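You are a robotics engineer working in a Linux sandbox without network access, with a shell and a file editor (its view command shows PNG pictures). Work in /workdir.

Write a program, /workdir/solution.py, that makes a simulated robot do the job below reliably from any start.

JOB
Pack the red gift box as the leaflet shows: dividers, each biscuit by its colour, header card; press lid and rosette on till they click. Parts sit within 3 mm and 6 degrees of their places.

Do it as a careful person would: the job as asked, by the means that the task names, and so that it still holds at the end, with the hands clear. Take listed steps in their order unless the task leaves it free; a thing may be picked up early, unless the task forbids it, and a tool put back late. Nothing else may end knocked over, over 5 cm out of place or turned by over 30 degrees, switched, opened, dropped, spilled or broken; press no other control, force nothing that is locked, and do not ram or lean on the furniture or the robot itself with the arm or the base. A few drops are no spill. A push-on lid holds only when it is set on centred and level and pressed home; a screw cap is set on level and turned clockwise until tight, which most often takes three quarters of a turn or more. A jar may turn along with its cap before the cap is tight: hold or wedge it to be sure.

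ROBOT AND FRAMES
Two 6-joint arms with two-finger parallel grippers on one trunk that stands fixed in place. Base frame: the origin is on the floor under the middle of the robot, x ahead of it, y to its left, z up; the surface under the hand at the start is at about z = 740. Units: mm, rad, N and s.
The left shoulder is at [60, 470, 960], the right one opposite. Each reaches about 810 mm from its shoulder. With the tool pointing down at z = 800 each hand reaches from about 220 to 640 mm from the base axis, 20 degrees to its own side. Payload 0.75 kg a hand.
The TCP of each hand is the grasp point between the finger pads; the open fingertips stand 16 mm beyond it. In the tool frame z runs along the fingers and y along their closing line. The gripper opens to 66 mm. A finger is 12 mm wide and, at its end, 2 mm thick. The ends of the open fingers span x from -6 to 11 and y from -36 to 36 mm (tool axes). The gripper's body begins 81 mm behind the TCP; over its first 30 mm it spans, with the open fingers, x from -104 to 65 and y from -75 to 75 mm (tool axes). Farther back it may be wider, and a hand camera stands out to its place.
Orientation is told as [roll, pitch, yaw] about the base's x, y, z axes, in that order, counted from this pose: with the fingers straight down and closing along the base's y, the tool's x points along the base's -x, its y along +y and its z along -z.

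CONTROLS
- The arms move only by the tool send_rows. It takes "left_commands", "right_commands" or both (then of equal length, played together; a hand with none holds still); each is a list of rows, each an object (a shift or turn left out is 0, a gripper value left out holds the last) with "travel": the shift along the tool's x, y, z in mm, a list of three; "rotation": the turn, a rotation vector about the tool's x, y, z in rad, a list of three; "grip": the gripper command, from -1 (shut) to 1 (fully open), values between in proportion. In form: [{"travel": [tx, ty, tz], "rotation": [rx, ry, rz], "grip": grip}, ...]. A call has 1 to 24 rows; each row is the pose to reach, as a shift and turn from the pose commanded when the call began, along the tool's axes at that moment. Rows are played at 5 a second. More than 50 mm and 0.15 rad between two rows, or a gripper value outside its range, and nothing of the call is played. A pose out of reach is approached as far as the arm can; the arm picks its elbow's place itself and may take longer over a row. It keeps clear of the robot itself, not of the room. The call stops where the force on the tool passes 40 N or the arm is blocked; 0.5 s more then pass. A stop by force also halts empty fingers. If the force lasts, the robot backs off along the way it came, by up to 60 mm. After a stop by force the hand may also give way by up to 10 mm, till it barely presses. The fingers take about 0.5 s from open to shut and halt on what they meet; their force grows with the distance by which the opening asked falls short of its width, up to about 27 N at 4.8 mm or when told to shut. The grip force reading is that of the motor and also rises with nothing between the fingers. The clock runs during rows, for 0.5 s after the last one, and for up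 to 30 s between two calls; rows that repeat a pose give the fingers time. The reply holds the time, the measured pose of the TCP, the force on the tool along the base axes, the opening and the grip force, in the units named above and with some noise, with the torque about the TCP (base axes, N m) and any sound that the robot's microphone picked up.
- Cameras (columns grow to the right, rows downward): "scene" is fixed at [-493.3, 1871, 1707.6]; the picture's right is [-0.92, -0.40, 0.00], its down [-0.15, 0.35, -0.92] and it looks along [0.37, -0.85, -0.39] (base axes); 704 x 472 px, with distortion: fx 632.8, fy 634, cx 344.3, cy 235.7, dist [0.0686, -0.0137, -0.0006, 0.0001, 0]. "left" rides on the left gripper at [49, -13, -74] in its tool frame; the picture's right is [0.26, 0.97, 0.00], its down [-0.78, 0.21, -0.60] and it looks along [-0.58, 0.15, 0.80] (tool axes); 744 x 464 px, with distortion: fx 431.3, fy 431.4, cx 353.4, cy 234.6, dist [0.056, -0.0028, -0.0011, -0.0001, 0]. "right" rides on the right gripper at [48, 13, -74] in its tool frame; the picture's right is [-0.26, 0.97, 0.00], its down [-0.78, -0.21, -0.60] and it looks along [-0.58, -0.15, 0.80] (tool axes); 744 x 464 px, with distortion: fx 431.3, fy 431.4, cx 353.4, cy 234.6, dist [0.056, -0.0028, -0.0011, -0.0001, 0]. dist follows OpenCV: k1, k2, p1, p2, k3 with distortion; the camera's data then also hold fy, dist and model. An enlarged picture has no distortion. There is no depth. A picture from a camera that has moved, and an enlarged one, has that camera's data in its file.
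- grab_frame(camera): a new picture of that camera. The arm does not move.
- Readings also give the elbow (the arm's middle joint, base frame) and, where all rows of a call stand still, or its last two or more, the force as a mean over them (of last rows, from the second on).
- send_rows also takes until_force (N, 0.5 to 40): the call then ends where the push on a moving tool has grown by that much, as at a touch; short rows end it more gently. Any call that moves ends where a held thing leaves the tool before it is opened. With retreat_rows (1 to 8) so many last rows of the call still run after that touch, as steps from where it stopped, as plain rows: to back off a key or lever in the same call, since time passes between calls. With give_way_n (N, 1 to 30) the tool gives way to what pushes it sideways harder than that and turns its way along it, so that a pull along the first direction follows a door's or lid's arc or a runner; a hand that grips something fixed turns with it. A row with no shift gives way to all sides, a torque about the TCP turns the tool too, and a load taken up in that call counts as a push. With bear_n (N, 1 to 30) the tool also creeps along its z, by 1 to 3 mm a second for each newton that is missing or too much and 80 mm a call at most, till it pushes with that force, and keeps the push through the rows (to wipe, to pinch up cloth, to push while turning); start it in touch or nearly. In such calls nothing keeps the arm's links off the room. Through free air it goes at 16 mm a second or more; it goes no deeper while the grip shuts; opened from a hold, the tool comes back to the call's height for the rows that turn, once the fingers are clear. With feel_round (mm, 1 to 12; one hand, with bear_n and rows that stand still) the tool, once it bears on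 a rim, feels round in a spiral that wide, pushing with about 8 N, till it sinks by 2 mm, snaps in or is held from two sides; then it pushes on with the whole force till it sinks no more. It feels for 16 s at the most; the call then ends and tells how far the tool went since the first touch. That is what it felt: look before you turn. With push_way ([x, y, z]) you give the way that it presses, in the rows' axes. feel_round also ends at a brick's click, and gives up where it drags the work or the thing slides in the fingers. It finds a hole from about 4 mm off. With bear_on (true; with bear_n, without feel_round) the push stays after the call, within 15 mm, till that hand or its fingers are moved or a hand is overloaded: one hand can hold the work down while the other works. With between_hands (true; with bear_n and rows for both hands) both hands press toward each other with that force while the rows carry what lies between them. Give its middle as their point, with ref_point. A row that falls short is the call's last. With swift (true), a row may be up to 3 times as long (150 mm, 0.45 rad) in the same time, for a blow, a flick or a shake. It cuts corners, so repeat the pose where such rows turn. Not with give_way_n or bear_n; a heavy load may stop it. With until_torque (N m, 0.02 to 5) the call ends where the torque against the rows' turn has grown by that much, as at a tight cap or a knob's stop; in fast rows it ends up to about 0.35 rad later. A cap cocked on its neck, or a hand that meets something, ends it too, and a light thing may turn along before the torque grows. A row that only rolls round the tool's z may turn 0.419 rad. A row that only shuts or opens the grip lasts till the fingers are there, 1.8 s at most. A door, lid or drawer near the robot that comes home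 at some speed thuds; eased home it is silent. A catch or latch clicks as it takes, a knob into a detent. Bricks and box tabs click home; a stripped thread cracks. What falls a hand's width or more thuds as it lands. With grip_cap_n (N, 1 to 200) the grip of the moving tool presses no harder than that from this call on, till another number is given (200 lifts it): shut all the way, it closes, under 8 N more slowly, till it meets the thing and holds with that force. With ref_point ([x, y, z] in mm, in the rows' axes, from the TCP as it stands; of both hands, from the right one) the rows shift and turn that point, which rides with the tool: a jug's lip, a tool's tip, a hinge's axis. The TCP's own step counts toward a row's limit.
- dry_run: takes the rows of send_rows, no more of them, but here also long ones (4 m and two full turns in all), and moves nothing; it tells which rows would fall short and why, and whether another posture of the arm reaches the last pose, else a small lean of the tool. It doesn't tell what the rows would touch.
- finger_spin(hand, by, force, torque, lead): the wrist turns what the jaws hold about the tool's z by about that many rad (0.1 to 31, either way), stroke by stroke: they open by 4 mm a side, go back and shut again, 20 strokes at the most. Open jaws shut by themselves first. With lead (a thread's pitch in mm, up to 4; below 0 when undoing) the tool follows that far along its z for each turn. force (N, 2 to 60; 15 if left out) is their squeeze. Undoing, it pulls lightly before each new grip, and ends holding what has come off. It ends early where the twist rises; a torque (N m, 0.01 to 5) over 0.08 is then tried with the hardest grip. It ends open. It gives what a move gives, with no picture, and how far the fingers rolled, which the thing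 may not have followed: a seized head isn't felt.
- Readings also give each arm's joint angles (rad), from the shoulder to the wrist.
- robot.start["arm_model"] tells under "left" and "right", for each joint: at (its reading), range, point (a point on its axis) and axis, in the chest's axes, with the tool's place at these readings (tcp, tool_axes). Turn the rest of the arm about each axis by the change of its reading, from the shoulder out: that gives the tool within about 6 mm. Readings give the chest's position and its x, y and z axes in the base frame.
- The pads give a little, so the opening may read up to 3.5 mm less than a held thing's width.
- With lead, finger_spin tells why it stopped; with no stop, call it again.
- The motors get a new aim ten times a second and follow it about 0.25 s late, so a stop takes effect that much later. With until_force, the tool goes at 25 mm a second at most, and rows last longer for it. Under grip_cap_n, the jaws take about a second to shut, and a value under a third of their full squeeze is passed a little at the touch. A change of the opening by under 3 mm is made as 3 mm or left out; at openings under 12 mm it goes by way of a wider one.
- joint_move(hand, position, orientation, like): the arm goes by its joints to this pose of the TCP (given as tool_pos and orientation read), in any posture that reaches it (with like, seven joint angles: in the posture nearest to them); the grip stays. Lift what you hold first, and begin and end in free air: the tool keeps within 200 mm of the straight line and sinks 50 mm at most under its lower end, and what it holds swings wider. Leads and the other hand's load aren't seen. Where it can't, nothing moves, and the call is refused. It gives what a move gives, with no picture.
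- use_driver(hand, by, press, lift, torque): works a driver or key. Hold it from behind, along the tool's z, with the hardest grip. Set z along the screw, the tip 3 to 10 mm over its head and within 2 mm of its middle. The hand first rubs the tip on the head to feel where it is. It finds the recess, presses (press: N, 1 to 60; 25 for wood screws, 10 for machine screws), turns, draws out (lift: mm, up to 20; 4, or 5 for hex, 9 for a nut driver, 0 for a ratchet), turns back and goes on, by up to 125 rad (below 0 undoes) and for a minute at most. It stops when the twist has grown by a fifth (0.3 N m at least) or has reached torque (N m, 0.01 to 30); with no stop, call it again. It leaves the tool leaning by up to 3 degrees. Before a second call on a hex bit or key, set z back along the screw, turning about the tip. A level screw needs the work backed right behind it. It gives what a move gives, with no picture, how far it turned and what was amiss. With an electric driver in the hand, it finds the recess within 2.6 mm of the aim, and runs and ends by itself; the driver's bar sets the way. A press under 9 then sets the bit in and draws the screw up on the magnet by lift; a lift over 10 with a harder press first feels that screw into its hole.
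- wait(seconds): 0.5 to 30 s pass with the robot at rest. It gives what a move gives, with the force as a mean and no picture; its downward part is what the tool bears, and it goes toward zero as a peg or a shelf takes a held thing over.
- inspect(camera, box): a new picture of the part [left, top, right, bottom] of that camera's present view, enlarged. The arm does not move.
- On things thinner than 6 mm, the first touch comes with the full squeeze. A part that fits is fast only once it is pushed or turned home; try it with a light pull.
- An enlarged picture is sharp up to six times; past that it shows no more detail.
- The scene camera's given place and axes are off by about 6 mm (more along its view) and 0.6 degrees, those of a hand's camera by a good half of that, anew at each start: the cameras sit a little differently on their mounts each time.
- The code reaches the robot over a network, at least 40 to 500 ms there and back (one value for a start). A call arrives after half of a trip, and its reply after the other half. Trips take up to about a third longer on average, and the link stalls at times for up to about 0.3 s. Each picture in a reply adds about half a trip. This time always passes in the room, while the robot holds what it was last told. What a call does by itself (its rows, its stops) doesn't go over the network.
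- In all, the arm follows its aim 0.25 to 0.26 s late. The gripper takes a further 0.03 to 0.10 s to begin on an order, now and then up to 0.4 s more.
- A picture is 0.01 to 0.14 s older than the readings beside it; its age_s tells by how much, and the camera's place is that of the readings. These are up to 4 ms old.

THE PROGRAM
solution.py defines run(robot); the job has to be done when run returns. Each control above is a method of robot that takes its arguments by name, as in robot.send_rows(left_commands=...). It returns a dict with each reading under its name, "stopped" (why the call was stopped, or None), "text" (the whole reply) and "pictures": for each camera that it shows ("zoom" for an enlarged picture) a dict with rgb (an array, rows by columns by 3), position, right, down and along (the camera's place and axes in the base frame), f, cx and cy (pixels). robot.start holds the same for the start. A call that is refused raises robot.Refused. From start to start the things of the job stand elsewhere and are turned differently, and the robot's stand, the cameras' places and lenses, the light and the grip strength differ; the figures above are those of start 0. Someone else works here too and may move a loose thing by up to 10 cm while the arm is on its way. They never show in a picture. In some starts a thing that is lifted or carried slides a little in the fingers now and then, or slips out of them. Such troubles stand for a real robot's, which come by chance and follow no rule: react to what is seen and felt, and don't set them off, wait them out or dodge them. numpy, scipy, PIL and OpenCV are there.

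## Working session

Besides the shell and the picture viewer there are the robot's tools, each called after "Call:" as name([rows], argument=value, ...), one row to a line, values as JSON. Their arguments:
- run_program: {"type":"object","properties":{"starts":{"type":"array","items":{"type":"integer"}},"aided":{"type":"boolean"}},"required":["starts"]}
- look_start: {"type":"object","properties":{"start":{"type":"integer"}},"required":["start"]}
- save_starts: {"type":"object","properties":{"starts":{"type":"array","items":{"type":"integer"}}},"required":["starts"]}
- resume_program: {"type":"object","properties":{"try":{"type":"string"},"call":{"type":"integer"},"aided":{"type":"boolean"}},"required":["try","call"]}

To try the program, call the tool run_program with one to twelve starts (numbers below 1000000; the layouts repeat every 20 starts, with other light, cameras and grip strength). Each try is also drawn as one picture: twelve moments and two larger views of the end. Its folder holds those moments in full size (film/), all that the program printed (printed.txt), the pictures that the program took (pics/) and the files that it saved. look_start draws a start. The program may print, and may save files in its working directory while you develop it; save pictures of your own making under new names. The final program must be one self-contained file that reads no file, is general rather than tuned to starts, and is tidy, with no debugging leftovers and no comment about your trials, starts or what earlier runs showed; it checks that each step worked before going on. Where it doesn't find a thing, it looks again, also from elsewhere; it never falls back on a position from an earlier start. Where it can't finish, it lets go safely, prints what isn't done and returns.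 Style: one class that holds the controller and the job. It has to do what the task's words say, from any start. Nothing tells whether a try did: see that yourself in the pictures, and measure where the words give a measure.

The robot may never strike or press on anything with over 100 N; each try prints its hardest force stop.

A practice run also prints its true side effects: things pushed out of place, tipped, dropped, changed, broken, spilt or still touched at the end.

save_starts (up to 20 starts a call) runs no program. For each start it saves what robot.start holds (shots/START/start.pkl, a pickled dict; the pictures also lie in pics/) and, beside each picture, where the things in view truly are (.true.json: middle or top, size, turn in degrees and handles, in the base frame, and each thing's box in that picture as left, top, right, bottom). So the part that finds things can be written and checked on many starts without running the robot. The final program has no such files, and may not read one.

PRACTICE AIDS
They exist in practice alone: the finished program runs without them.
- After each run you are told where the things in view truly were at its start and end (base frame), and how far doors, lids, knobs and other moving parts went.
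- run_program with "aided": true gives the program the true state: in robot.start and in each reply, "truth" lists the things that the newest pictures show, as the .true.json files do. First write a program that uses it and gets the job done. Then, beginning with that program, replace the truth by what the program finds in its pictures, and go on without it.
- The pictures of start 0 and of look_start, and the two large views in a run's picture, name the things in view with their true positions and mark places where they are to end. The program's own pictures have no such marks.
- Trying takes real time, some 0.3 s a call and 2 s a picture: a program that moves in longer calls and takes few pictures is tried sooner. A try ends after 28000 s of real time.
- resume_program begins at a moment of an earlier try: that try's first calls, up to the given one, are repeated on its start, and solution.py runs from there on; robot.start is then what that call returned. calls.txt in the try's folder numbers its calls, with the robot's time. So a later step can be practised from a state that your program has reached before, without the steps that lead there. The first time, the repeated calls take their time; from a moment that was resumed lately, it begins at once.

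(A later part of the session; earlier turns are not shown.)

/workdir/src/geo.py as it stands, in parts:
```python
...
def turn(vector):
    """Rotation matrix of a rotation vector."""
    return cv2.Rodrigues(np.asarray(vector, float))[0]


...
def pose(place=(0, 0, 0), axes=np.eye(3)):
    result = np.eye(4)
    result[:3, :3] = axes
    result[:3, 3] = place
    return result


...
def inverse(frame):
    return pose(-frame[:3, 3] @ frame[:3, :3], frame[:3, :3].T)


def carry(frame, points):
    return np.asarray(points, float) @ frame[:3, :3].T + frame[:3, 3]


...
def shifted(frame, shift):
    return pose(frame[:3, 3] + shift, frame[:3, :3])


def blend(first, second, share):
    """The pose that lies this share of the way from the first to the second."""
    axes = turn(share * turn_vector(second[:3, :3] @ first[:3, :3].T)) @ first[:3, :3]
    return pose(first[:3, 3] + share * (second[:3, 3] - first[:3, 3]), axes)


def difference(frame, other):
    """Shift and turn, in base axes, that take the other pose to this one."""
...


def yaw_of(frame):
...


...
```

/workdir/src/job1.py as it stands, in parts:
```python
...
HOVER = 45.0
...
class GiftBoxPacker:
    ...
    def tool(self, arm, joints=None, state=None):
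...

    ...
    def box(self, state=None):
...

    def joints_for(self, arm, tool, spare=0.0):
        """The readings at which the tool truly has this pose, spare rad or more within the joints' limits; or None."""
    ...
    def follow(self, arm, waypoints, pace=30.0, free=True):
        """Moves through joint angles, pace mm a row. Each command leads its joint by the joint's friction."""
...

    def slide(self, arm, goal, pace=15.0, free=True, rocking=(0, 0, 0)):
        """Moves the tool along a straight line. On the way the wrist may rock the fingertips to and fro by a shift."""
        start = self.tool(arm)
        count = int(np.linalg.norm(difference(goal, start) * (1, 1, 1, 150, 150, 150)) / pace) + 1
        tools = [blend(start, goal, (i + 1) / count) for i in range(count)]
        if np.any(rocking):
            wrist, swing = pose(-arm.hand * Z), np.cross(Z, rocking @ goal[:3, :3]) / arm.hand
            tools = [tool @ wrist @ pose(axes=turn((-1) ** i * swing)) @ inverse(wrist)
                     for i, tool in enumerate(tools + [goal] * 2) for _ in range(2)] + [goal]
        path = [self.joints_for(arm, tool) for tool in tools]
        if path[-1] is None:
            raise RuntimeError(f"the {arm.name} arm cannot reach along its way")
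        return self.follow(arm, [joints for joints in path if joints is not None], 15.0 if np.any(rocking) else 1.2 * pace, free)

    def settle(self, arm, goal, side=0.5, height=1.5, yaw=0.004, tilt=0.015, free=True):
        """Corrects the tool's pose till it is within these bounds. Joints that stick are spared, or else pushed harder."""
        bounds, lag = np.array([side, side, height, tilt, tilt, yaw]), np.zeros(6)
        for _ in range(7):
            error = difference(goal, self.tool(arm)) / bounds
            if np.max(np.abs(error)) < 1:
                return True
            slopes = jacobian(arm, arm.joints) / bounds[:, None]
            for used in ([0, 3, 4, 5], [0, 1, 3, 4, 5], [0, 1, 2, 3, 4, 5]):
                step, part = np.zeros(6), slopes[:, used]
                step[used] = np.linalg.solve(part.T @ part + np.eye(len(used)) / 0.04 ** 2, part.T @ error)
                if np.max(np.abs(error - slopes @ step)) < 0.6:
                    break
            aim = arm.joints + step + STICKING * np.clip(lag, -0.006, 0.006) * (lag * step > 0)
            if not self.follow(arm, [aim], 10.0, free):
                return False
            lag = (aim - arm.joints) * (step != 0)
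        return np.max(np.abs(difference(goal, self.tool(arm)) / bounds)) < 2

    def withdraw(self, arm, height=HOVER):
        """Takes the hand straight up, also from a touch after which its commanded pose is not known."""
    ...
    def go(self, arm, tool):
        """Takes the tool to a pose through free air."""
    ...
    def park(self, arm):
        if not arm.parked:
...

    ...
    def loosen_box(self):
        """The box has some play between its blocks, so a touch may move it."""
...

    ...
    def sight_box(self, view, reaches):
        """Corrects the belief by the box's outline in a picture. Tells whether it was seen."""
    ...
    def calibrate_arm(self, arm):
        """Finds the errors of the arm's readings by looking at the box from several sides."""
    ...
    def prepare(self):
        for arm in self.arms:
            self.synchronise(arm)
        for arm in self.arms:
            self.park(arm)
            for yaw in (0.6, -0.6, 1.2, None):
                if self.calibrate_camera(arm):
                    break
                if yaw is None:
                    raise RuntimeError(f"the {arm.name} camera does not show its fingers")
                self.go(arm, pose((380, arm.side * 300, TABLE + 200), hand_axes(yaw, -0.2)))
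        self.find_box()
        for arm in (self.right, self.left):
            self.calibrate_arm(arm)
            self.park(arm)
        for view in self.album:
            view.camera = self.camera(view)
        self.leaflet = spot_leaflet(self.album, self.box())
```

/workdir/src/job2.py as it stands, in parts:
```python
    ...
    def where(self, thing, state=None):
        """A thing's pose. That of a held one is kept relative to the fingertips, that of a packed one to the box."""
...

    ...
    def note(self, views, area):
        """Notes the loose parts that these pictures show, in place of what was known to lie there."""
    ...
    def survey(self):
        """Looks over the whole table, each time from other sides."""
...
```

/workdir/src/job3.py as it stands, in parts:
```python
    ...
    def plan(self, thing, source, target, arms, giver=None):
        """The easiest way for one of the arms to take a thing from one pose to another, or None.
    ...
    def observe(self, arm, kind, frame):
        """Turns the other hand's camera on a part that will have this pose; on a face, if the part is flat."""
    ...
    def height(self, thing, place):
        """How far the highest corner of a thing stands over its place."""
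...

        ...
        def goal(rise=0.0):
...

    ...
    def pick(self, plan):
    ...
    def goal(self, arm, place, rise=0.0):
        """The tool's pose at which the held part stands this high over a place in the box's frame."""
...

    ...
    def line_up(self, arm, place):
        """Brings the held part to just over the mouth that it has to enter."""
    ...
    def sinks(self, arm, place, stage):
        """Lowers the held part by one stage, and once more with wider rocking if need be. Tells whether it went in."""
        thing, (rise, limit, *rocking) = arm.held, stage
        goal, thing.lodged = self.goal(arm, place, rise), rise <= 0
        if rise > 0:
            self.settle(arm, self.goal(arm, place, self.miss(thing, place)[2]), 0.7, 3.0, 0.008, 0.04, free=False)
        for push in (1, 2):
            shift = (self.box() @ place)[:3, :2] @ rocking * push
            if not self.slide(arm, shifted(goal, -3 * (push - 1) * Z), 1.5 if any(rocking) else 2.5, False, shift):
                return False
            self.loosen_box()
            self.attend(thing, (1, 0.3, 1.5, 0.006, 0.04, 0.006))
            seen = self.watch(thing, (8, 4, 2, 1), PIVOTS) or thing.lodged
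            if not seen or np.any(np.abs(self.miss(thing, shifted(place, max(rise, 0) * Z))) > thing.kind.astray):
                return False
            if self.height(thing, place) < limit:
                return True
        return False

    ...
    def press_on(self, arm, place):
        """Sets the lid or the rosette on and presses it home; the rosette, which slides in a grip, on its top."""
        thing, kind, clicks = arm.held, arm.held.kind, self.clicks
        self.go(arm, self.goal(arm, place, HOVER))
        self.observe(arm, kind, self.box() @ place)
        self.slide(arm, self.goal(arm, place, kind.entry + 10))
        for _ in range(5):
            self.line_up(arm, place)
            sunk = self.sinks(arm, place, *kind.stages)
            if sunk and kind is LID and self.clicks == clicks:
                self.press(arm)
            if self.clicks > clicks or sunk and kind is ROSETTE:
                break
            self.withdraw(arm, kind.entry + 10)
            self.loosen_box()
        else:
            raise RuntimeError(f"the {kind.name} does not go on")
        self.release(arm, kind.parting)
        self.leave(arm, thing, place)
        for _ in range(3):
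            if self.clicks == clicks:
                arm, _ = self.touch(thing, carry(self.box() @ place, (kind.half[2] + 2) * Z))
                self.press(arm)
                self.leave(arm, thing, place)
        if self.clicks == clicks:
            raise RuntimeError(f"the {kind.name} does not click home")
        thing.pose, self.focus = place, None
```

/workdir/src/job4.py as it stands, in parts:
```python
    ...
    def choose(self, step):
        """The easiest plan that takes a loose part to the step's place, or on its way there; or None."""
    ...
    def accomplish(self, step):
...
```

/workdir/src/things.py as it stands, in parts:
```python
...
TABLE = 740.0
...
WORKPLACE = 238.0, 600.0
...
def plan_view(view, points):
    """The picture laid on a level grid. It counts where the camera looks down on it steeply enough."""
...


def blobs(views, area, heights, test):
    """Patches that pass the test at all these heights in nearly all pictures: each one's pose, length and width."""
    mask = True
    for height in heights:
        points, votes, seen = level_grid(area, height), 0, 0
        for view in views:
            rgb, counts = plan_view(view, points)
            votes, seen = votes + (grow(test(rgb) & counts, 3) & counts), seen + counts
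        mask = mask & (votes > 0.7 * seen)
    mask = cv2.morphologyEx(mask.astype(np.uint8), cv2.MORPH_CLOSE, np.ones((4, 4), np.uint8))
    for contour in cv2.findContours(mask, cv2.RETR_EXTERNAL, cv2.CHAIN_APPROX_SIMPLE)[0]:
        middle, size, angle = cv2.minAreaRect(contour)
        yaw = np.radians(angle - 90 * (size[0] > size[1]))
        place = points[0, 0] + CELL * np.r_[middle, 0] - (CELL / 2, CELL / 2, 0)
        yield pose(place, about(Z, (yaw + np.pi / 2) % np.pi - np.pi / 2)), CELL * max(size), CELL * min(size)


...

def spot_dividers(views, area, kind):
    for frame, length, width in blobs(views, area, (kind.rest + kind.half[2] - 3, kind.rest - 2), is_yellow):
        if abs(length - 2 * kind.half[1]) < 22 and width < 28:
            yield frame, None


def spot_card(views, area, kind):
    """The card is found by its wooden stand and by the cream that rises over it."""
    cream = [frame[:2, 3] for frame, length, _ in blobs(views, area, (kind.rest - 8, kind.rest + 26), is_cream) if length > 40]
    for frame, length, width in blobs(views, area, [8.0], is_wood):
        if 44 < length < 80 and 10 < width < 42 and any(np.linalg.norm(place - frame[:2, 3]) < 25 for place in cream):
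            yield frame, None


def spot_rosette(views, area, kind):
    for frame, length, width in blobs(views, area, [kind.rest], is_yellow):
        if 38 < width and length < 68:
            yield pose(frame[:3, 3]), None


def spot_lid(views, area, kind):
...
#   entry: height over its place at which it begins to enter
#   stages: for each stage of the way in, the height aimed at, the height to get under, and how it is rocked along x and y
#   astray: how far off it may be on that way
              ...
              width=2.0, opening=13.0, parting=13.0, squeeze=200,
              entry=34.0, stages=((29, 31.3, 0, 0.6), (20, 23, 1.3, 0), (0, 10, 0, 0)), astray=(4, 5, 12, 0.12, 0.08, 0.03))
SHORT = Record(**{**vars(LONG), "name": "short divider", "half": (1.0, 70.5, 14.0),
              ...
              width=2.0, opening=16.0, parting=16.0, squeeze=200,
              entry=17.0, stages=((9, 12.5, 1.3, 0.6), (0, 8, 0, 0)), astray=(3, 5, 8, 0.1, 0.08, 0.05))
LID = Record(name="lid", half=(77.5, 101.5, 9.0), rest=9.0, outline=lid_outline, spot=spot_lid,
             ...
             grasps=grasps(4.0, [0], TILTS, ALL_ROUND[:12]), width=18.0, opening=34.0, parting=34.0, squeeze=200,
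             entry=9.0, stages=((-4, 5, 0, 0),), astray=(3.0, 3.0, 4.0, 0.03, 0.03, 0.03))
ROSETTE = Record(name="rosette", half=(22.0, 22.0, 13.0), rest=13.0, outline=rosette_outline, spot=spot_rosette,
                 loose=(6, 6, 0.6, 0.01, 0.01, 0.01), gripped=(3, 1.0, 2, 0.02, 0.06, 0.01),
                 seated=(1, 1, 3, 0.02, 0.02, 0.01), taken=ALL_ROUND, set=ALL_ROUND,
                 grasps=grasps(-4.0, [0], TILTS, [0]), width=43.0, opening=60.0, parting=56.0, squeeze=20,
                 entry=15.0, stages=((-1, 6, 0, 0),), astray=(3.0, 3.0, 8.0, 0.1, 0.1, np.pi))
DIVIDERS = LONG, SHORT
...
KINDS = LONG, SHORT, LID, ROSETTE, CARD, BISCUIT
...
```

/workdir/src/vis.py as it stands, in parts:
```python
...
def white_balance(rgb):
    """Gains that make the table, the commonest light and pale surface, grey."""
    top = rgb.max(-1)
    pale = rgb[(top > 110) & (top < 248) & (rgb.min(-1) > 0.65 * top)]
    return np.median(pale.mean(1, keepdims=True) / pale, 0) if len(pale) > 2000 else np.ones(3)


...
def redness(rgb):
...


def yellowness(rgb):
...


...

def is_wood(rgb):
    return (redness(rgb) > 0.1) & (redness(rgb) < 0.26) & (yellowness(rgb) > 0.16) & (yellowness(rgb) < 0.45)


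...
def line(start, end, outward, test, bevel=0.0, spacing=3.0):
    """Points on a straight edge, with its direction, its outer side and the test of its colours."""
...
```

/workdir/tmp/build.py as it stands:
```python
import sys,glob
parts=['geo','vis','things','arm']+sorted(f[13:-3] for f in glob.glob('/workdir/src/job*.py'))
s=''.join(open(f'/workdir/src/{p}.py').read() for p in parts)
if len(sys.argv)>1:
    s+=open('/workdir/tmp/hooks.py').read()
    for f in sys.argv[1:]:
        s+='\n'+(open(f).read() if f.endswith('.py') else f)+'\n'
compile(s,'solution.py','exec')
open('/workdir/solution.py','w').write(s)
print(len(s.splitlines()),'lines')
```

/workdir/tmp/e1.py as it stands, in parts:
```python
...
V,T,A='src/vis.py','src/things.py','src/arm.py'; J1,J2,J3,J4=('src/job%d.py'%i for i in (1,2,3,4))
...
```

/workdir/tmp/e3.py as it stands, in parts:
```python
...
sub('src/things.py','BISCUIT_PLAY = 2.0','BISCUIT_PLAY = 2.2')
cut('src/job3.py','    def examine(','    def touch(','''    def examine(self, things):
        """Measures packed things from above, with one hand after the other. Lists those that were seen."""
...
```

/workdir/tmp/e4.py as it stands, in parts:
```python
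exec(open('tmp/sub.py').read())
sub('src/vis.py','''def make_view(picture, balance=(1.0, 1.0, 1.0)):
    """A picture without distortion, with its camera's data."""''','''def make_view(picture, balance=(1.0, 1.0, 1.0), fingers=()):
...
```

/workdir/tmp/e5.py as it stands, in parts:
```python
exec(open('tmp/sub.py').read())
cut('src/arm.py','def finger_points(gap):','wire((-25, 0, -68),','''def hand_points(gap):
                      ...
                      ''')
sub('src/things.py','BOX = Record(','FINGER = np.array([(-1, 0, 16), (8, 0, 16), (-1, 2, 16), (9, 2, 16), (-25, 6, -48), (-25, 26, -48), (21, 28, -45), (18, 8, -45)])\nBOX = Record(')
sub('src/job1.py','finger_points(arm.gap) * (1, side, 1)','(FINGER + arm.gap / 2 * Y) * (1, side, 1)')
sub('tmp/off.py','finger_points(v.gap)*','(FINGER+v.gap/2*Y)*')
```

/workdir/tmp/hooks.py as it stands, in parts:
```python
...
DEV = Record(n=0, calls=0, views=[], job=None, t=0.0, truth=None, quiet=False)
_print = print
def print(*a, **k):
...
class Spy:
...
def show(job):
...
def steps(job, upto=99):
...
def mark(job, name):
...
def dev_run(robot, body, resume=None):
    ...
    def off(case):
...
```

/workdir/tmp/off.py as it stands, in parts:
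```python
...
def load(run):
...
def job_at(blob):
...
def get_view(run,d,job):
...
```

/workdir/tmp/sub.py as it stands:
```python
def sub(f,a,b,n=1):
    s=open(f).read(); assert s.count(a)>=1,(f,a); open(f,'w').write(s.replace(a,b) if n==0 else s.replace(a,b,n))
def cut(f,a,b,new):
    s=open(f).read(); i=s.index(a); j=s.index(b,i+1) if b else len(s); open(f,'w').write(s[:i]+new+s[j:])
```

View /workdir/tmp/a.jpg

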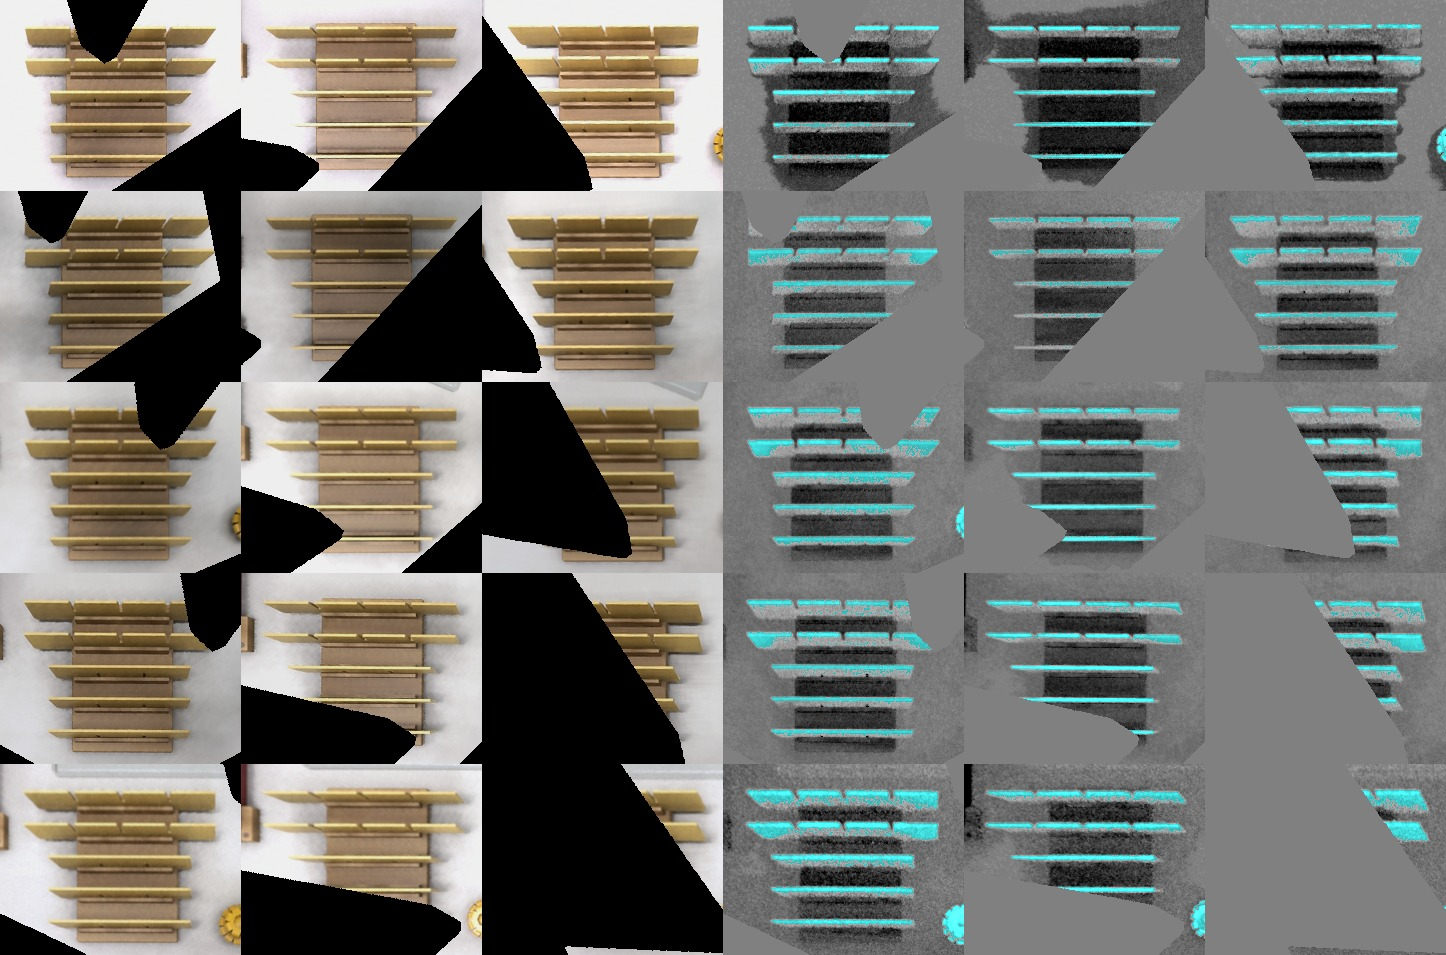

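```bash
cd /workdir && cat > tmp/w1.py <<'E'
exec(open('/workdir/tmp/off.py').read())
np.set_printoptions(precision=3)
for r in sorted(glob.glob('/workdir/runs/*')):
    run=r.split('/')[-1]
    try: V,M=load(run); o=[d['n'] for d in V if d['who']=='overlook']
    except Exception as e: continue
    if len(o)<12 or o[0]>20 or o[0]<10: continue
    for arm in ('left','right'):
        ds=[d for d in V[:30] if d['arm']==arm and d['n']>3]
        raw=[cv2.imread(f'{r}/view_%03d.png'%d['n'])[::4,::4,::-1].astype(np.float32) for d in ds]
        a=np.vstack(raw); top=a.max(-1); bal=ds[-1]['balance']
        out=[]
        for lo,hi in ((110,170),(170,215),(215,248)):
            p=a[(top>lo)&(top<hi)&(a.min(-1)>0.65*top)]; out.append(np.median(p.mean(1,keepdims=True)/p,0)/bal)
        print(run,arm,bal,*out,'sat %.2f'%(top>=250).mean())
E
python tmp/w1.py
```

```text
029_start20 left [0.913 0.976 1.139] [0.997 0.998 1.007] [1.    1.006 0.992] [1.007 1.005 0.984] sat 0.01
029_start20 right [0.898 0.983 1.153] [0.99  1.001 1.011] [0.996 1.003 1.001] [1.    1.003 0.995] sat 0.00
029_start26 left [0.91  0.985 1.127] [0.963 0.998 1.053] [1.004 1.004 0.996] [1.018 1.002 0.979] sat 0.12
029_start26 right [0.902 0.991 1.135] [0.963 1.005 1.046] [0.988 1.004 1.012] [0.999 1.001 1.   ] sat 0.12
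029_start27 left [0.976 0.99  1.037] [0.998 1.    1.009] [1.004 1.006 0.989] [1.003 1.007 0.989] sat 0.05
029_start27 right [0.985 0.996 1.02 ] [0.991 0.999 1.011] [0.992 1.001 1.008] [0.997 1.001 1.002] sat 0.00
031_start18 left [0.952 0.992 1.064] [0.999 0.997 1.011] [0.998 1.001 1.   ] [1.006 1.002 0.989] sat 0.02
031_start18 right [0.985 0.992 1.024] [0.988 0.999 1.022] [0.998 1.    1.004] [0.999 1.003 0.998] sat 0.03
031_start20 left [0.913 0.975 1.139] [0.997 0.998 1.007] [1.    1.006 0.992] [1.009 1.005 0.982] sat 0.00
031_start20 right [0.898 0.983 1.153] [0.993 0.999 1.011] [0.996 1.003 1.   ] [1.    1.003 0.995] sat 0.00
031_start26 left [0.91  0.985 1.127] [0.966 0.997 1.05 ] [1.002 1.004 0.999] [1.012 1.002 0.986] sat 0.13
031_start26 right [0.902 0.991 1.135] [0.973 1.003 1.03 ] [0.991 1.    1.014] [1.    1.    0.999] sat 0.11
031_start27 left [0.976 0.99  1.037] [1.002 1.    1.005] [1.003 1.006 0.989] [1.003 1.007 0.989] sat 0.03
031_start27 right [0.985 0.996 1.02 ] [0.993 0.998 1.01 ] [0.993 1.001 1.007] [0.996 1.001 1.002] sat 0.00
031_start3 left [0.923 0.986 1.11 ] [0.999 0.998 1.007] [1.002 1.003 0.993] [1.012 1.005 0.978] sat 0.00
031_start3 right [0.951 0.975 1.085] [0.993 1.005 1.003] [0.998 1.    1.002] [0.998 1.003 0.998] sat 0.03
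036_start25 left [0.908 0.972 1.16 ] [0.977 1.    1.022] [1.015 1.01  0.968] [1.016 1.008 0.965] sat 0.19
036_start25 right [0.943 0.958 1.121] [0.983 1.021 0.993] [0.987 1.019 0.994] [0.997 1.014 0.986] sat 0.29
036_start28 left [0.924 0.986 1.109] [0.997 0.995 1.014] [1.001 1.002 0.997] [1.005 1.002 0.991] sat 0.05
036_start28 right [0.905 0.991 1.13 ] [0.99  1.002 1.015] [0.994 1.002 1.004] [0.999 1.002 0.999] sat 0.01
036_start30 left [0.983 0.986 1.034] [0.992 0.997 1.012] [1.006 1.007 0.987] [1.004 1.01  0.986] sat 0.04
036_start30 right [0.976 0.993 1.033] [0.994 1.001 1.006] [0.992 1.002 1.006] [0.995 1.004 1.002] sat 0.00
036_start33 left [0.97  0.973 1.068] [0.994 0.997 1.007] [0.998 1.001 0.996] [1.013 1.006 0.975] sat 0.02
036_start33 right [0.94  0.977 1.097] [0.992 1.002 1.008] [1.    1.    1.001] [1.001 1.004 0.992] sat 0.05
036_start38 left [0.943 0.975 1.095] [0.995 0.994 1.018] [1.002 1.001 0.998] [1.005 1.004 0.99 ] sat 0.09
036_start38 right [0.936 0.978 1.1  ] [0.989 0.998 1.02 ] [1.001 0.999 1.001] [1.001 1.003 0.996] sat 0.12
036_start46 left [0.933 0.985 1.095] [0.971 0.994 1.044] [1.005 1.001 1.   ] [1.002 1.003 0.995] sat 0.14
036_start46 right [0.936 0.989 1.087] [0.991 1.003 1.01 ] [0.997 1.    1.003] [0.999 1.002 0.998] sat 0.02
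```

```bash
cd /workdir && python - <<'E'
exec(open('tmp/sub.py').read())
sub('src/vis.py','''def is_wood(rgb):''','''def is_gold(rgb):
    """Nearer to yellow than wood is, however pale."""
    return (rgb @ np.float32([-0.6, 1, -0.4]) > 0) & (yellowness(rgb) > 0.09) & (redness(rgb) > -0.03)


def is_wood(rgb):''')
sub('src/vis.py','(top > 110) & (top < 248)','(top > 110) & (top < 0.96 * top.max())')
sub('src/things.py','''def blobs(views, area, heights, test):
    """Patches that pass the test at all these heights in nearly all pictures: each one's pose, length and width."""''','''def blobs(views, area, heights, test, share=0.7):
    """Patches that pass the test at all these heights in this share of the pictures: each one's pose, length and width."""''')
sub('src/things.py','votes > 0.7 * seen','votes > share * seen')
cut('src/things.py','def spot_dividers','def spot_card','''def spot_dividers(views, area, kind):
    """Along each golden line, a divider is the stretch of its length that is seen to end on both sides."""
    top, half, reach = kind.rest + kind.half[2] - 1, int(kind.half[1]), 220
    strip = np.stack(np.broadcast_arrays(np.arange(-6.0, 7)[None], np.arange(-reach, reach + 1.0)[:, None], 0), -1)
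    middles = np.arange(half + 20, 2 * reach - half - 20)
    for frame, length, width in blobs(views, area, (top - 2, kind.rest - 2), is_gold, 0.55):
        if length > 60 and width < 28:
            frame = pose((*frame[:2, 3], TABLE + top), frame[:3, :3])
            shown = [plan_view(view, carry(frame, strip)) for view in views]
            votes = sum((is_gold(rgb) & counts).any(1) & counts.all(1) for rgb, counts in shown)
            seen = sum(counts.all(1) for _, counts in shown)
            inside, beyond = (np.convolve(np.where(seen, votes / np.maximum(seen, 1), unseen), np.ones(20) / 20, "same")
                              for unseen in (0, 1))
            ends = np.array([inside[middles + side * (half - 9)] - beyond[middles + side * (half + 11)] for side in (1, -1)])
            best = np.argmax(ends.sum(0))
            if ends[:, best].min() > 0.5:
                yield frame @ pose((0, middles[best] - reach, 0)), None


''')
sub('src/job1.py','''            self.calibrate_arm(arm)
            self.park(arm)
''','''            self.calibrate_arm(arm)
            arm.balance = arm.balance * white_balance(np.vstack([view.rgb for view in self.album if view.arm is arm]))
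            self.park(arm)
''')
E
cat > tmp/d2.py <<'E'
exec(open('/workdir/tmp/off.py').read()); DEV.quiet=True
import sys
for r in sorted(glob.glob('/workdir/runs/'+sys.argv[1])):
    run=r.split('/')[-1]
    try: V,M=load(run); o=[d['n'] for d in V if d['who']=='overlook']
    except Exception as e: continue
    if len(o)<12 or o[0]>20 or o[0]<10: continue
    job=job_at(V[o[0]]['state']); fix={}
    for a in job.arms: fix[a.name]=white_balance(np.vstack([get_view(run,d,job).rgb for d in V[5:o[0]] if d['arm']==a.name]))
    T=[t for t in V[o[0]]['truth'] if 'div' in t['name']]
    for k in range(0,min(len(o),42)-13,14):
        if o[k+13]!=o[0]+k+13: break
        views=[]
        for n in o[k:k+14]:
            job=job_at(V[n]['state']); d=dict(V[n]); d['balance']=d['balance']*fix[d['arm']]; v=get_view(run,d,job); job.sight_box(v,(5,2.5,1)); views.append(v)
        job.things=[]; job.note(views,((job.box()[0,3],0),WORKPLACE)); out=[]
        for t in job.things:
            if t.kind in DIVIDERS:
                c=min(T,key=lambda u:np.linalg.norm(u['centre'][:2]-t.pose[:2,3]))
                out.append('%s%s(%.0f %.0f %.0f)'%(t.kind.name[0],'' if c['name'][0]==t.kind.name[0] else '!!',*(t.pose[:2,3]-c['centre'][:2]),np.degrees(yaw_of(t.pose))))
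        print(run,k,[sum(t.kind is K for t in job.things) for K in KINDS],*out,flush=True)
E
(python tmp/d2.py '0[23][19]*' > tmp/o1.txt & python tmp/d2.py '036*' >tmp/o2.txt; wait); cat tmp/o1.txt tmp/o2.txt
```

```text
031_start18 0 [2, 3, 1, 1, 1, 12] l(-5 -6 -1) l(-5 -5 0) s(-4 -4 -1) s(-5 -4 0) s(-3 -4 0)
031_start20 0 [2, 3, 1, 1, 1, 12] l(4 1 1) l(5 1 1) s(5 -0 0) s(4 0 0) s(6 0 0)
031_start26 0 [2, 3, 1, 1, 1, 12] l(-6 -2 0) l(-4 -2 1) s(-5 -3 0) s(-4 -2 0) s(-4 -2 0)
031_start27 0 [2, 3, 1, 1, 1, 12] l(4 4 1) l(4 2 1) s(6 5 1) s(5 5 0) s(5 5 1)
031_start3 0 [2, 3, 1, 1, 1, 12] l(1 4 -1) l(2 4 0) s(4 3 0) s(3 3 0) s(3 2 0)
036_start25 0 [2, 3, 1, 1, 1, 12] l(1 4 0) l(1 4 0) s(3 3 2) s(2 3 0) s(4 2 0)
036_start25 14 [2, 3, 1, 1, 1, 12] l(1 4 0) l(1 3 0) s(3 2 -1) s(4 3 1) s(4 1 -1)
036_start25 28 [2, 3, 1, 1, 0, 12] l(3 5 1) l(2 4 -1) s(3 4 0) s(4 3 0) s(4 4 0)
036_start28 0 [2, 3, 1, 1, 1, 12] l(-7 -4 -1) l(-8 -5 0) s(-6 -2 0) s(-7 -2 0) s(-6 -2 -1)
036_start30 0 [2, 4, 1, 0, 1, 12] l(-2 0 0) l(-1 0 0) s(-14 203 -1) s(-0 0 0) s(0 0 0) s(1 0 0)
036_start30 14 [2, 3, 1, 1, 1, 12] l(1 0 0) l(-1 -1 1) s(2 0 1) s(2 0 0) s(2 0 1)
036_start30 28 [2, 3, 1, 1, 1, 12] l(-1 2 1) l(1 2 2) s(1 1 2) s(1 0 0) s(1 0 0)
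036_start33 0 [2, 3, 1, 1, 1, 12] l(1 -1 0) l(2 -0 0) s(4 -1 0) s(3 -1 0) s(3 -1 1)
036_start38 0 [2, 3, 1, 1, 1, 12] l(-6 -4 0) l(-5 -5 0) s(-3 -4 0) s(-3 -4 0) s(-5 -4 0)
036_start38 14 [2, 3, 1, 1, 1, 12] l(-5 -4 -1) l(-7 -4 0) s(-2 -4 -1) s(-2 -4 -2) s(-3 -4 0)
036_start38 28 [0, 2, 1, 1, 1, 12] s(-4 -3 0) s(-3 -4 0)
036_start46 0 [2, 3, 1, 1, 1, 12] l(-4 -1 0) l(-5 -2 0) s(-3 -2 1) s(-4 -2 0) s(-2 -2 0)
```

```bash
cd /workdir && python - <<'E'
exec(open('tmp/sub.py').read())
sub('src/things.py','''            if ends[:, best].min() > 0.5:
''','''            if ends[:, best].min() > 0.5 and inside[middles[best] - half + 15:middles[best] + half - 15].min() > 0.6:
''')
E
(python tmp/d2.py '0[23][19]*' > tmp/o1.txt & python tmp/d2.py '036*' >tmp/o2.txt; wait); cat tmp/o1.txt tmp/o2.txt | cut -c1-50; grep -n -A45 "PICK rosette" runs/036_start46/dev.txt | cut -c1-150 | head -90
```

```text
031_start18 0 [2, 3, 1, 1, 1, 12] l(-5 -6 -1) l(-5
031_start20 0 [2, 3, 1, 1, 1, 12] l(4 1 1) l(5 1 1
031_start26 0 [2, 3, 1, 1, 1, 12] l(-6 -2 0) l(-4 
031_start27 0 [2, 3, 1, 1, 1, 12] l(4 4 1) l(4 2 1
031_start3 0 [2, 3, 1, 1, 1, 12] l(1 4 -1) l(2 4 0
036_start25 0 [2, 3, 1, 1, 1, 12] l(1 4 0) l(1 4 0
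036_start25 14 [2, 3, 1, 1, 1, 12] l(1 4 0) l(1 3 
036_start25 28 [2, 3, 1, 1, 0, 12] l(3 5 1) l(2 4 
036_start28 0 [2, 3, 1, 1, 1, 12] l(-7 -4 -1) l(-8
036_start30 0 [2, 3, 1, 1, 1, 12] l(-2 0 0) l(-1 0
036_start30 14 [2, 3, 1, 1, 1, 12] l(1 0 0) l(-1 -
036_start30 28 [2, 3, 1, 1, 1, 12] l(-1 2 1) l(1 2
036_start33 0 [2, 3, 1, 1, 1, 12] l(1 -1 0) l(2 -0
036_start38 0 [2, 3, 1, 1, 1, 12] l(-6 -4 0) l(-5 
036_start38 14 [2, 3, 1, 1, 1, 12] l(-5 -4 -1) l(-
036_start38 28 [0, 2, 1, 1, 1, 12] s(-4 -3 0) s(-3
036_start46 0 [2, 3, 1, 1, 1, 12] l(-4 -1 0) l(-5 
479:PICK rosette None right cost 2.7 at [ 389.36 -445.5 ]  to [ 0.  0. 53.] offset 0.0 tilt 0.30 call 1115 view 348
480-   sight True v348 52/51 rest 0/0 s0 104% in box [-152.0 -389.3 13.1 | -0.0 -0.3 -14.7] 
481-   slide True [-2.0 -0.4 -1.5 | -0.1 0.5 -0.0] [ 0.  0. -2.] gap 59.6 call 1120
482-   settle 1 True [0.7 -0.6 -0.7 | -0.0 -0.4 -0.2]
483-   slide True [-0.5 -0.8 -2.2 | -0.2 0.3 -0.1] [ 3. -0. -2.] gap 59.6 call 1122
484-   settle 2 True [-0.3 -0.4 -0.6 | -0.2 0.2 -0.2]
485-   slide True [0.2 0.6 0.8 | -0.0 0.0 0.0] [-3. -2. -1.] gap 42.8 call 1126
486-   slide True [0.0 -0.7 -3.6 | 0.0 0.1 -0.1] [16. 12. -0.] gap 42.8 call 1129
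487-   sight True v349 74/103 rest 287/762 s8 70% in box [0.2 -0.8 73.2 | -0.1 0.7 45.0] in hand [0.5 0.1 0.3 | 0.0 0.7 0.0]
488-   slide True [-1.5 -0.7 -7.8 | -0.2 0.2 -0.0] [19. 16. -2.] gap 42.8 call 1132
489-   settle 1 True [-0.2 -0.3 -2.4 | -0.0 -0.0 -0.1]
490-   sight True v351 66/96 rest 268/746 s16 64% in box [-0.5 0.1 68.9 | 0.5 0.6 45.1] in hand [0.3 0.4 1.2 | -0.8 1.1 0.1]
491-   settle 0 True [-0.3 0.1 -2.1 | 0.2 0.7 0.1]
492-   slide True [0.2 1.9 6.2 | 0.3 -0.3 0.2] [-4. -3. -2.] gap 42.0 call 1136
493-   sight True v353 54/87 rest 262/668 s14 52% in box [2.7 2.9 60.0 | 0.3 -0.3 44.9] in hand [-0.7 -0.0 -0.6 | -0.8 1.2 0.1]
494-   SINKS -1 False height 7.2
495-   slide True [-0.5 -0.1 -1.6 | -0.0 -0.0 -0.1] [ 4.  3. -1.] gap 42.0 call 1139
496-   sight True v355 65/93 rest 476/724 s23 65% in box [4.3 3.8 84.8 | 0.1 -3.2 44.8] in hand [-1.6 -0.4 -1.3 | 0.5 -1.5 0.0]
497-   slide True [-0.3 -0.4 2.7 | 0.1 -0.3 0.1] [ 8.  7. -1.] gap 42.0 call 1142
498-   settle 1 True [-0.7 -0.4 1.6 | 0.3 -0.1 0.0]
499-   sight True v357 67/93 rest 473/702 s9 65% in box [-0.4 0.8 71.9 | 0.8 -3.0 44.8] in hand [-2.5 -0.0 -0.3 | 1.1 -4.2 -0.0]
500-   settle 2 True [-0.2 -0.2 1.2 | 0.6 -0.7 -0.1]
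501-   slide True [3.4 2.9 17.0 | 0.9 -1.3 -0.1] [10.  8. 12.] gap 42.0 call 1148
502-   sight True v359 71/98 rest 490/746 s24 68% in box [0.3 0.2 69.6 | 1.0 -3.3 44.7] in hand [-2.5 0.1 -0.5 | 1.1 -6.2 -0.0]
503-   SINKS -1 False height 18.0
504-   slide True [-0.7 1.7 1.6 | 0.2 -0.4 0.1] [5. 5. 0.] gap 42.0 call 1151
505-   sight True v361 77/99 rest 504/765 s4 78% in box [-0.9 1.7 96.4 | 0.2 -2.6 44.7] in hand [-2.0 -0.0 -0.9 | 1.5 -5.0 -0.1]
506-   slide True [0.9 0.5 3.4 | 0.4 -0.3 0.1] [-15. -13.  -2.] gap 42.0 call 1154
507-   settle 5 True [0.7 0.9 1.9 | -0.1 0.2 0.2]
508-   sight True v363 66/93 rest 444/713 s28 71% in box [1.5 2.7 73.0 | 0.1 0.4 45.2] in hand [-2.5 0.9 1.5 | 1.2 -4.5 -0.1]
509-   settle 1 True [-0.3 0.4 0.2 | -0.5 0.7 0.2]
510-   slide True [4.3 4.0 15.4 | 1.0 -1.3 0.1] [5. 5. 8.] gap 42.0 call 1163
511-   sight False v365 60/94 rest 454/685 s74 56% in box [4.6 4.2 67.4 | 0.4 -1.6 45.1] in hand [-2.5 0.9 1.5 | 1.2 -4.5 -0.1]
512-   SINKS -1 False height 15.2
513-   slide True [1.5 1.0 7.4 | 0.5 -0.7 0.1] [-3. -2.  0.] gap 42.0 call 1166
514-   sight True v367 88/113 rest 489/781 s14 76% in box [7.3 5.5 100.7 | 0.9 -4.7 45.0] in hand [-2.4 -0.4 -0.7 | 1.9 -6.8 -0.1]
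515-   slide True [2.2 0.7 -1.5 | 0.3 -0.2 0.0] [18. 14.  2.] gap 42.0 call 1169
516-   settle 7 True [0.6 0.6 -1.8 | -0.2 0.2 -0.1]
517-   sight True v369 54/85 rest 439/681 s9 63% in box [0.1 0.6 69.7 | 0.1 -1.7 44.5] in hand [-2.3 0.1 -1.8 | 2.5 -8.5 -0.1]
518-   settle 7 False [3.6 1.9 10.3 | 1.1 -1.6 0.1]
519-Trouble: the right arm cannot reach along its way
520-Trouble: the right arm cannot reach its goal
521-   call 1188 send_rows stopped: None | right hand out of reach, approached as far as the arm can: row 5 (row 5: joint 2 at its end (1 is at the sh
522-Trouble: the right arm cannot reach its goal
523-   slide True [1.8 -0.6 0.0 | 0.1 -0.3 -0.1] [ 7. -1. -1.] gap 42.0 call 1194
524-   settle 1 True [0.9 -0.3 -0.1 | 0.1 0.1 -0.2]
--
527:PICK rosette None right cost 9.2 at [ 389.36 -445.5 ]  to [ 0.  0. 53.] offset 0.0 tilt 0.45 call 1204 view 373
528-   sight True v373 43/56 rest 0/0 s5 63% in box [-158.9 -384.6 13.4 | -0.2 -0.2 -104.7] 
529-   slide True [1.0 1.4 0.2 | -0.0 -0.1 0.1] [ 7.  2. -2.] gap 60.0 call 1210
530-   settle 1 True [-0.4 0.3 -0.2 | 0.1 0.3 -0.0]
531-   slide True [1.4 0.4 -0.1 | 0.3 -0.3 0.1] [ 3.  2. -0.] gap 60.0 call 1212
532-   settle 3 True [0.3 -0.2 0.4 | 0.2 0.0 0.1]
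533-   slide True [-0.7 -0.5 -0.6 | 0.1 0.1 -0.2] [-2. -0. -3.] gap 41.8 call 1217
534-   slide True [-0.7 0.7 5.0 | 0.3 -0.1 0.2] [8. 6. 1.] gap 41.8 call 1221
535-   sight True v374 90/127 rest 450/782 s14 68% in box [-0.8 1.0 80.8 | 1.0 -0.2 45.2] in hand [0.5 -0.0 3.5 | -0.6 -0.4 0.1]
536-   slide True [-0.4 -0.7 0.9 | -0.2 0.0 0.2] [-11. -10.  -1.] gap 41.8 call 1224
537-   settle 0 True [-0.4 -0.7 0.9 | -0.2 0.0 0.2]
538-   sight True v376 87/114 rest 418/754 s5 70% in box [-0.3 -0.8 71.8 | -0.1 0.2 45.3] in hand [0.4 0.2 3.8 | -0.7 -0.4 0.1]
539-   settle 1 True [0.0 0.5 1.8 | 0.2 -0.1 -0.0]
540-   slide True [1.5 1.9 11.3 | 0.7 -0.7 -0.0] [-5. -2.  6.] gap 41.8 call 1228
541-   sight True v378 81/103 rest 415/675 s10 74% in box [0.9 1.3 63.1 | -0.0 0.6 45.1] in hand [0.4 0.2 4.3 | -0.8 1.0 0.1]
542-   SINKS -1 False height 10.4
543-   slide True [-0.2 -0.6 -4.5 | -0.2 0.3 0.1] [ 4.  4. -2.] gap 41.8 call 1231
544-   sight True v380 76/112 rest 434/729 s16 61% in box [1.0 1.4 84.2 | -0.5 3.3 45.3] in hand [0.8 0.2 4.0 | -1.4 3.1 0.2]
545-   slide True [1.1 0.9 -4.2 | -0.1 0.1 -0.2] [ 5.  5. -2.] gap 41.8 call 1234
546-   settle 2 True [-0.0 -0.8 -0.2 | -0.3 0.3 -0.1]
547-   sight True v382 77/110 rest 395/722 s11 68% in box [-0.0 -0.9 70.4 | 0.7 0.5 45.4] in hand [0.6 0.3 4.7 | -2.2 2.6 0.3]
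548-   settle 4 True [-0.2 0.3 -0.9 | 0.0 -0.0 0.2]
549-   slide True [1.9 2.3 10.5 | 0.9 -0.9 0.2] [1. 2. 3.] gap 41.8 call 1243
550-   sight True v384 84/107 rest 400/691 s8 77% in box [1.4 1.4 62.8 | -0.3 1.0 45.3] in hand [0.7 -0.0 4.8 | -2.2 4.9 0.4]
551-   SINKS -1 False height 10.3
552-   slide True [-1.1 -1.1 -2.0 | -0.3 0.2 0.0] [-4. -3. -1.] gap 41.8 call 1246
553-   sight True v386 87/116 rest 473/769 s27 76% in box [1.1 1.8 86.7 | -1.4 3.4 44.8] in hand [1.1 0.4 4.2 | -2.2 6.9 0.4]
554-   slide True [-0.4 0.4 -2.0 | -0.1 -0.1 0.1] [10.  8. -2.] gap 41.8 call 1249
555-   settle 0 True [-0.4 0.4 -2.0 | -0.1 -0.1 0.1]
556-   sight True v388 89/114 rest 388/725 s12 79% in box [-0.5 -0.1 68.6 | 0.1 -0.7 45.2] in hand [0.7 0.1 4.7 | -2.2 6.2 0.4]
557-   settle 6 True [-0.1 0.3 -0.3 | 0.5 -0.5 0.0]
558-   slide True [0.8 1.3 2.1 | 0.4 -0.3 0.0] [-0.  0. -1.] gap 41.8 call 1258
559-   sight True v390 79/102 rest 395/730 s6 78% in box [-0.0 0.7 54.1 | 1.4 -2.3 45.3] in hand [0.8 0.2 4.9 | -2.3 4.3 0.4]
560-   SINKS -1 True height 2.2
561-   slide True [0.6 -0.3 0.2 | -0.0 -0.1 -0.3] [-3. -2. -2.] gap 55.8 call 1262
562-   sight True v392 59/112 rest 464/788 s2 51% in box [0.2 -0.1 54.4 | 0.1 -0.1 45.0] 
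563-   LEFT rosette True [0.2 -0.1 1.4 | 0.1 -0.0 -0.0] 
564-   fit sight_box<touch v394 70/71 rest 0/0 s0 100%
565-   slide True [0.9 -0.3 3.3 | 0.2 -0.0 -0.1] [-12. -12.  -4.] gap 0.0 call 1270
566-   settle 5 True [-0.1 0.5 -0.1 | -0.2 0.4 -0.1]
567-   call 1278 send_rows stopped: None | right joints allow a turn about the tool's z of: [2.793, -3.142] heard: snap stops so far: 1, the hardest a
568-   PRESS 3 [ 7.  5. 25.]
569-   sight True v395 69/82 rest 412/683 s24 78% in box [0.1 -0.3 55.8 | -0.6 -0.3 45.0] 
```

```bash
cd /workdir && python - <<'E'
exec(open('tmp/sub.py').read())
cut('src/job1.py','    def slide(self','    def settle(self','''    def slide(self, arm, goal, pace=15.0, free=True, rocking=()):
        """Moves the tool along a straight line. On the way the wrist may rock the fingertips to and fro by these shifts."""
        start = self.tool(arm)
        count = int(np.linalg.norm(difference(goal, start) * (1, 1, 1, 150, 150, 150)) / pace) + 1
        tools = [blend(start, goal, (i + 1) / count) for i in range(count)]
        wrist = pose(-arm.hand * Z)
        swings = [wrist @ pose(axes=turn(way * np.cross(Z, shift @ goal[:3, :3]) / arm.hand)) @ inverse(wrist)
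                  for shift in rocking for way in (1, -1)]
        if swings:
            tools = [tool @ swing for tool, swing in zip(tools + [goal] * len(swings), itertools.cycle(swings))
                     for _ in range(2)] + [goal]
        path = [self.joints_for(arm, tool) for tool in tools]
        if path[-1] is None:
            raise RuntimeError(f"the {arm.name} arm cannot reach along its way")
        return self.follow(arm, [joints for joints in path if joints is not None], 15.0 if swings else 1.2 * pace, free)

''')
sub('src/job3.py','''            shift = (self.box() @ place)[:3, :2] @ rocking * push
            if not self.slide(arm, shifted(goal, -3 * (push - 1) * Z), 1.5 if any(rocking) else 2.5, False, shift):''','''            shifts = [(self.box() @ place)[:3, :3] @ shift * push for shift in rocking]
            if not self.slide(arm, shifted(goal, -3 * (push - 1) * Z), 1.5 if shifts else 2.5, False, shifts):''')
sub('src/things.py','stages=((29, 31.3, 0, 0.6), (20, 23, 1.3, 0), (0, 10, 0, 0))','stages=((29, 31.3, 0.6 * Y), (20, 23, 1.3 * X), (0, 10))')
sub('src/things.py','stages=((9, 12.5, 1.3, 0.6), (0, 8, 0, 0))','stages=((9, 12.5, 1.3 * X + 0.6 * Y), (0, 8))')
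sub('src/things.py','stages=((-4, 5, 0, 0),)','stages=((-4, 5),)')
sub('src/things.py','stages=((-1, 6, 0, 0),)','stages=((8, 12, X, Y), (-1, 6, 0.8 * X, 0.8 * Y))')
sub('src/things.py','and how it is rocked along x and y','and the shifts by which it is rocked')
sub('src/job3.py','sunk = self.sinks(arm, place, *kind.stages)','sunk = all(self.sinks(arm, place, stage) for stage in kind.stages)')
E
cat > tmp/exp.py <<'E'
def trial(job):
    job.prepare(); job.survey(); show(job)
    job.accomplish(job.steps[18])
    step = job.steps[19]; plan = job.choose(step); job.pick(plan); arm, place = plan.arm, plan.place
    job.go(arm, job.goal(arm, place, HOVER)); job.observe(arm, ROSETTE, job.box() @ place)
    job.slide(arm, job.goal(arm, place, 25)); mark(job, 'over')
    variants = {'plain': ((-1, 6),), 'rock2': ROSETTE.stages, 'rock1': ((-1, 6, X, Y),)}
    for k in range(4):
        for name, stages in variants.items():
            job.line_up(arm, place); n = DEV.n
            ok = all(job.sinks(arm, place, stage) for stage in stages)
            _print(name[-1], int(ok), '%.0f' % job.height(arm.held, place), (DEV.n - n) // 2, '%.0f' % np.degrees(difference(arm.held.pose, inverse(plan.grasp))[4]), end=' | ')
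            if job.clicks > 1: return
            job.withdraw(arm, 25); job.loosen_box()
def run(robot): dev_run(robot, trial)
E
python tmp/build.py tmp/exp.py
```

```text
2107 lines
```

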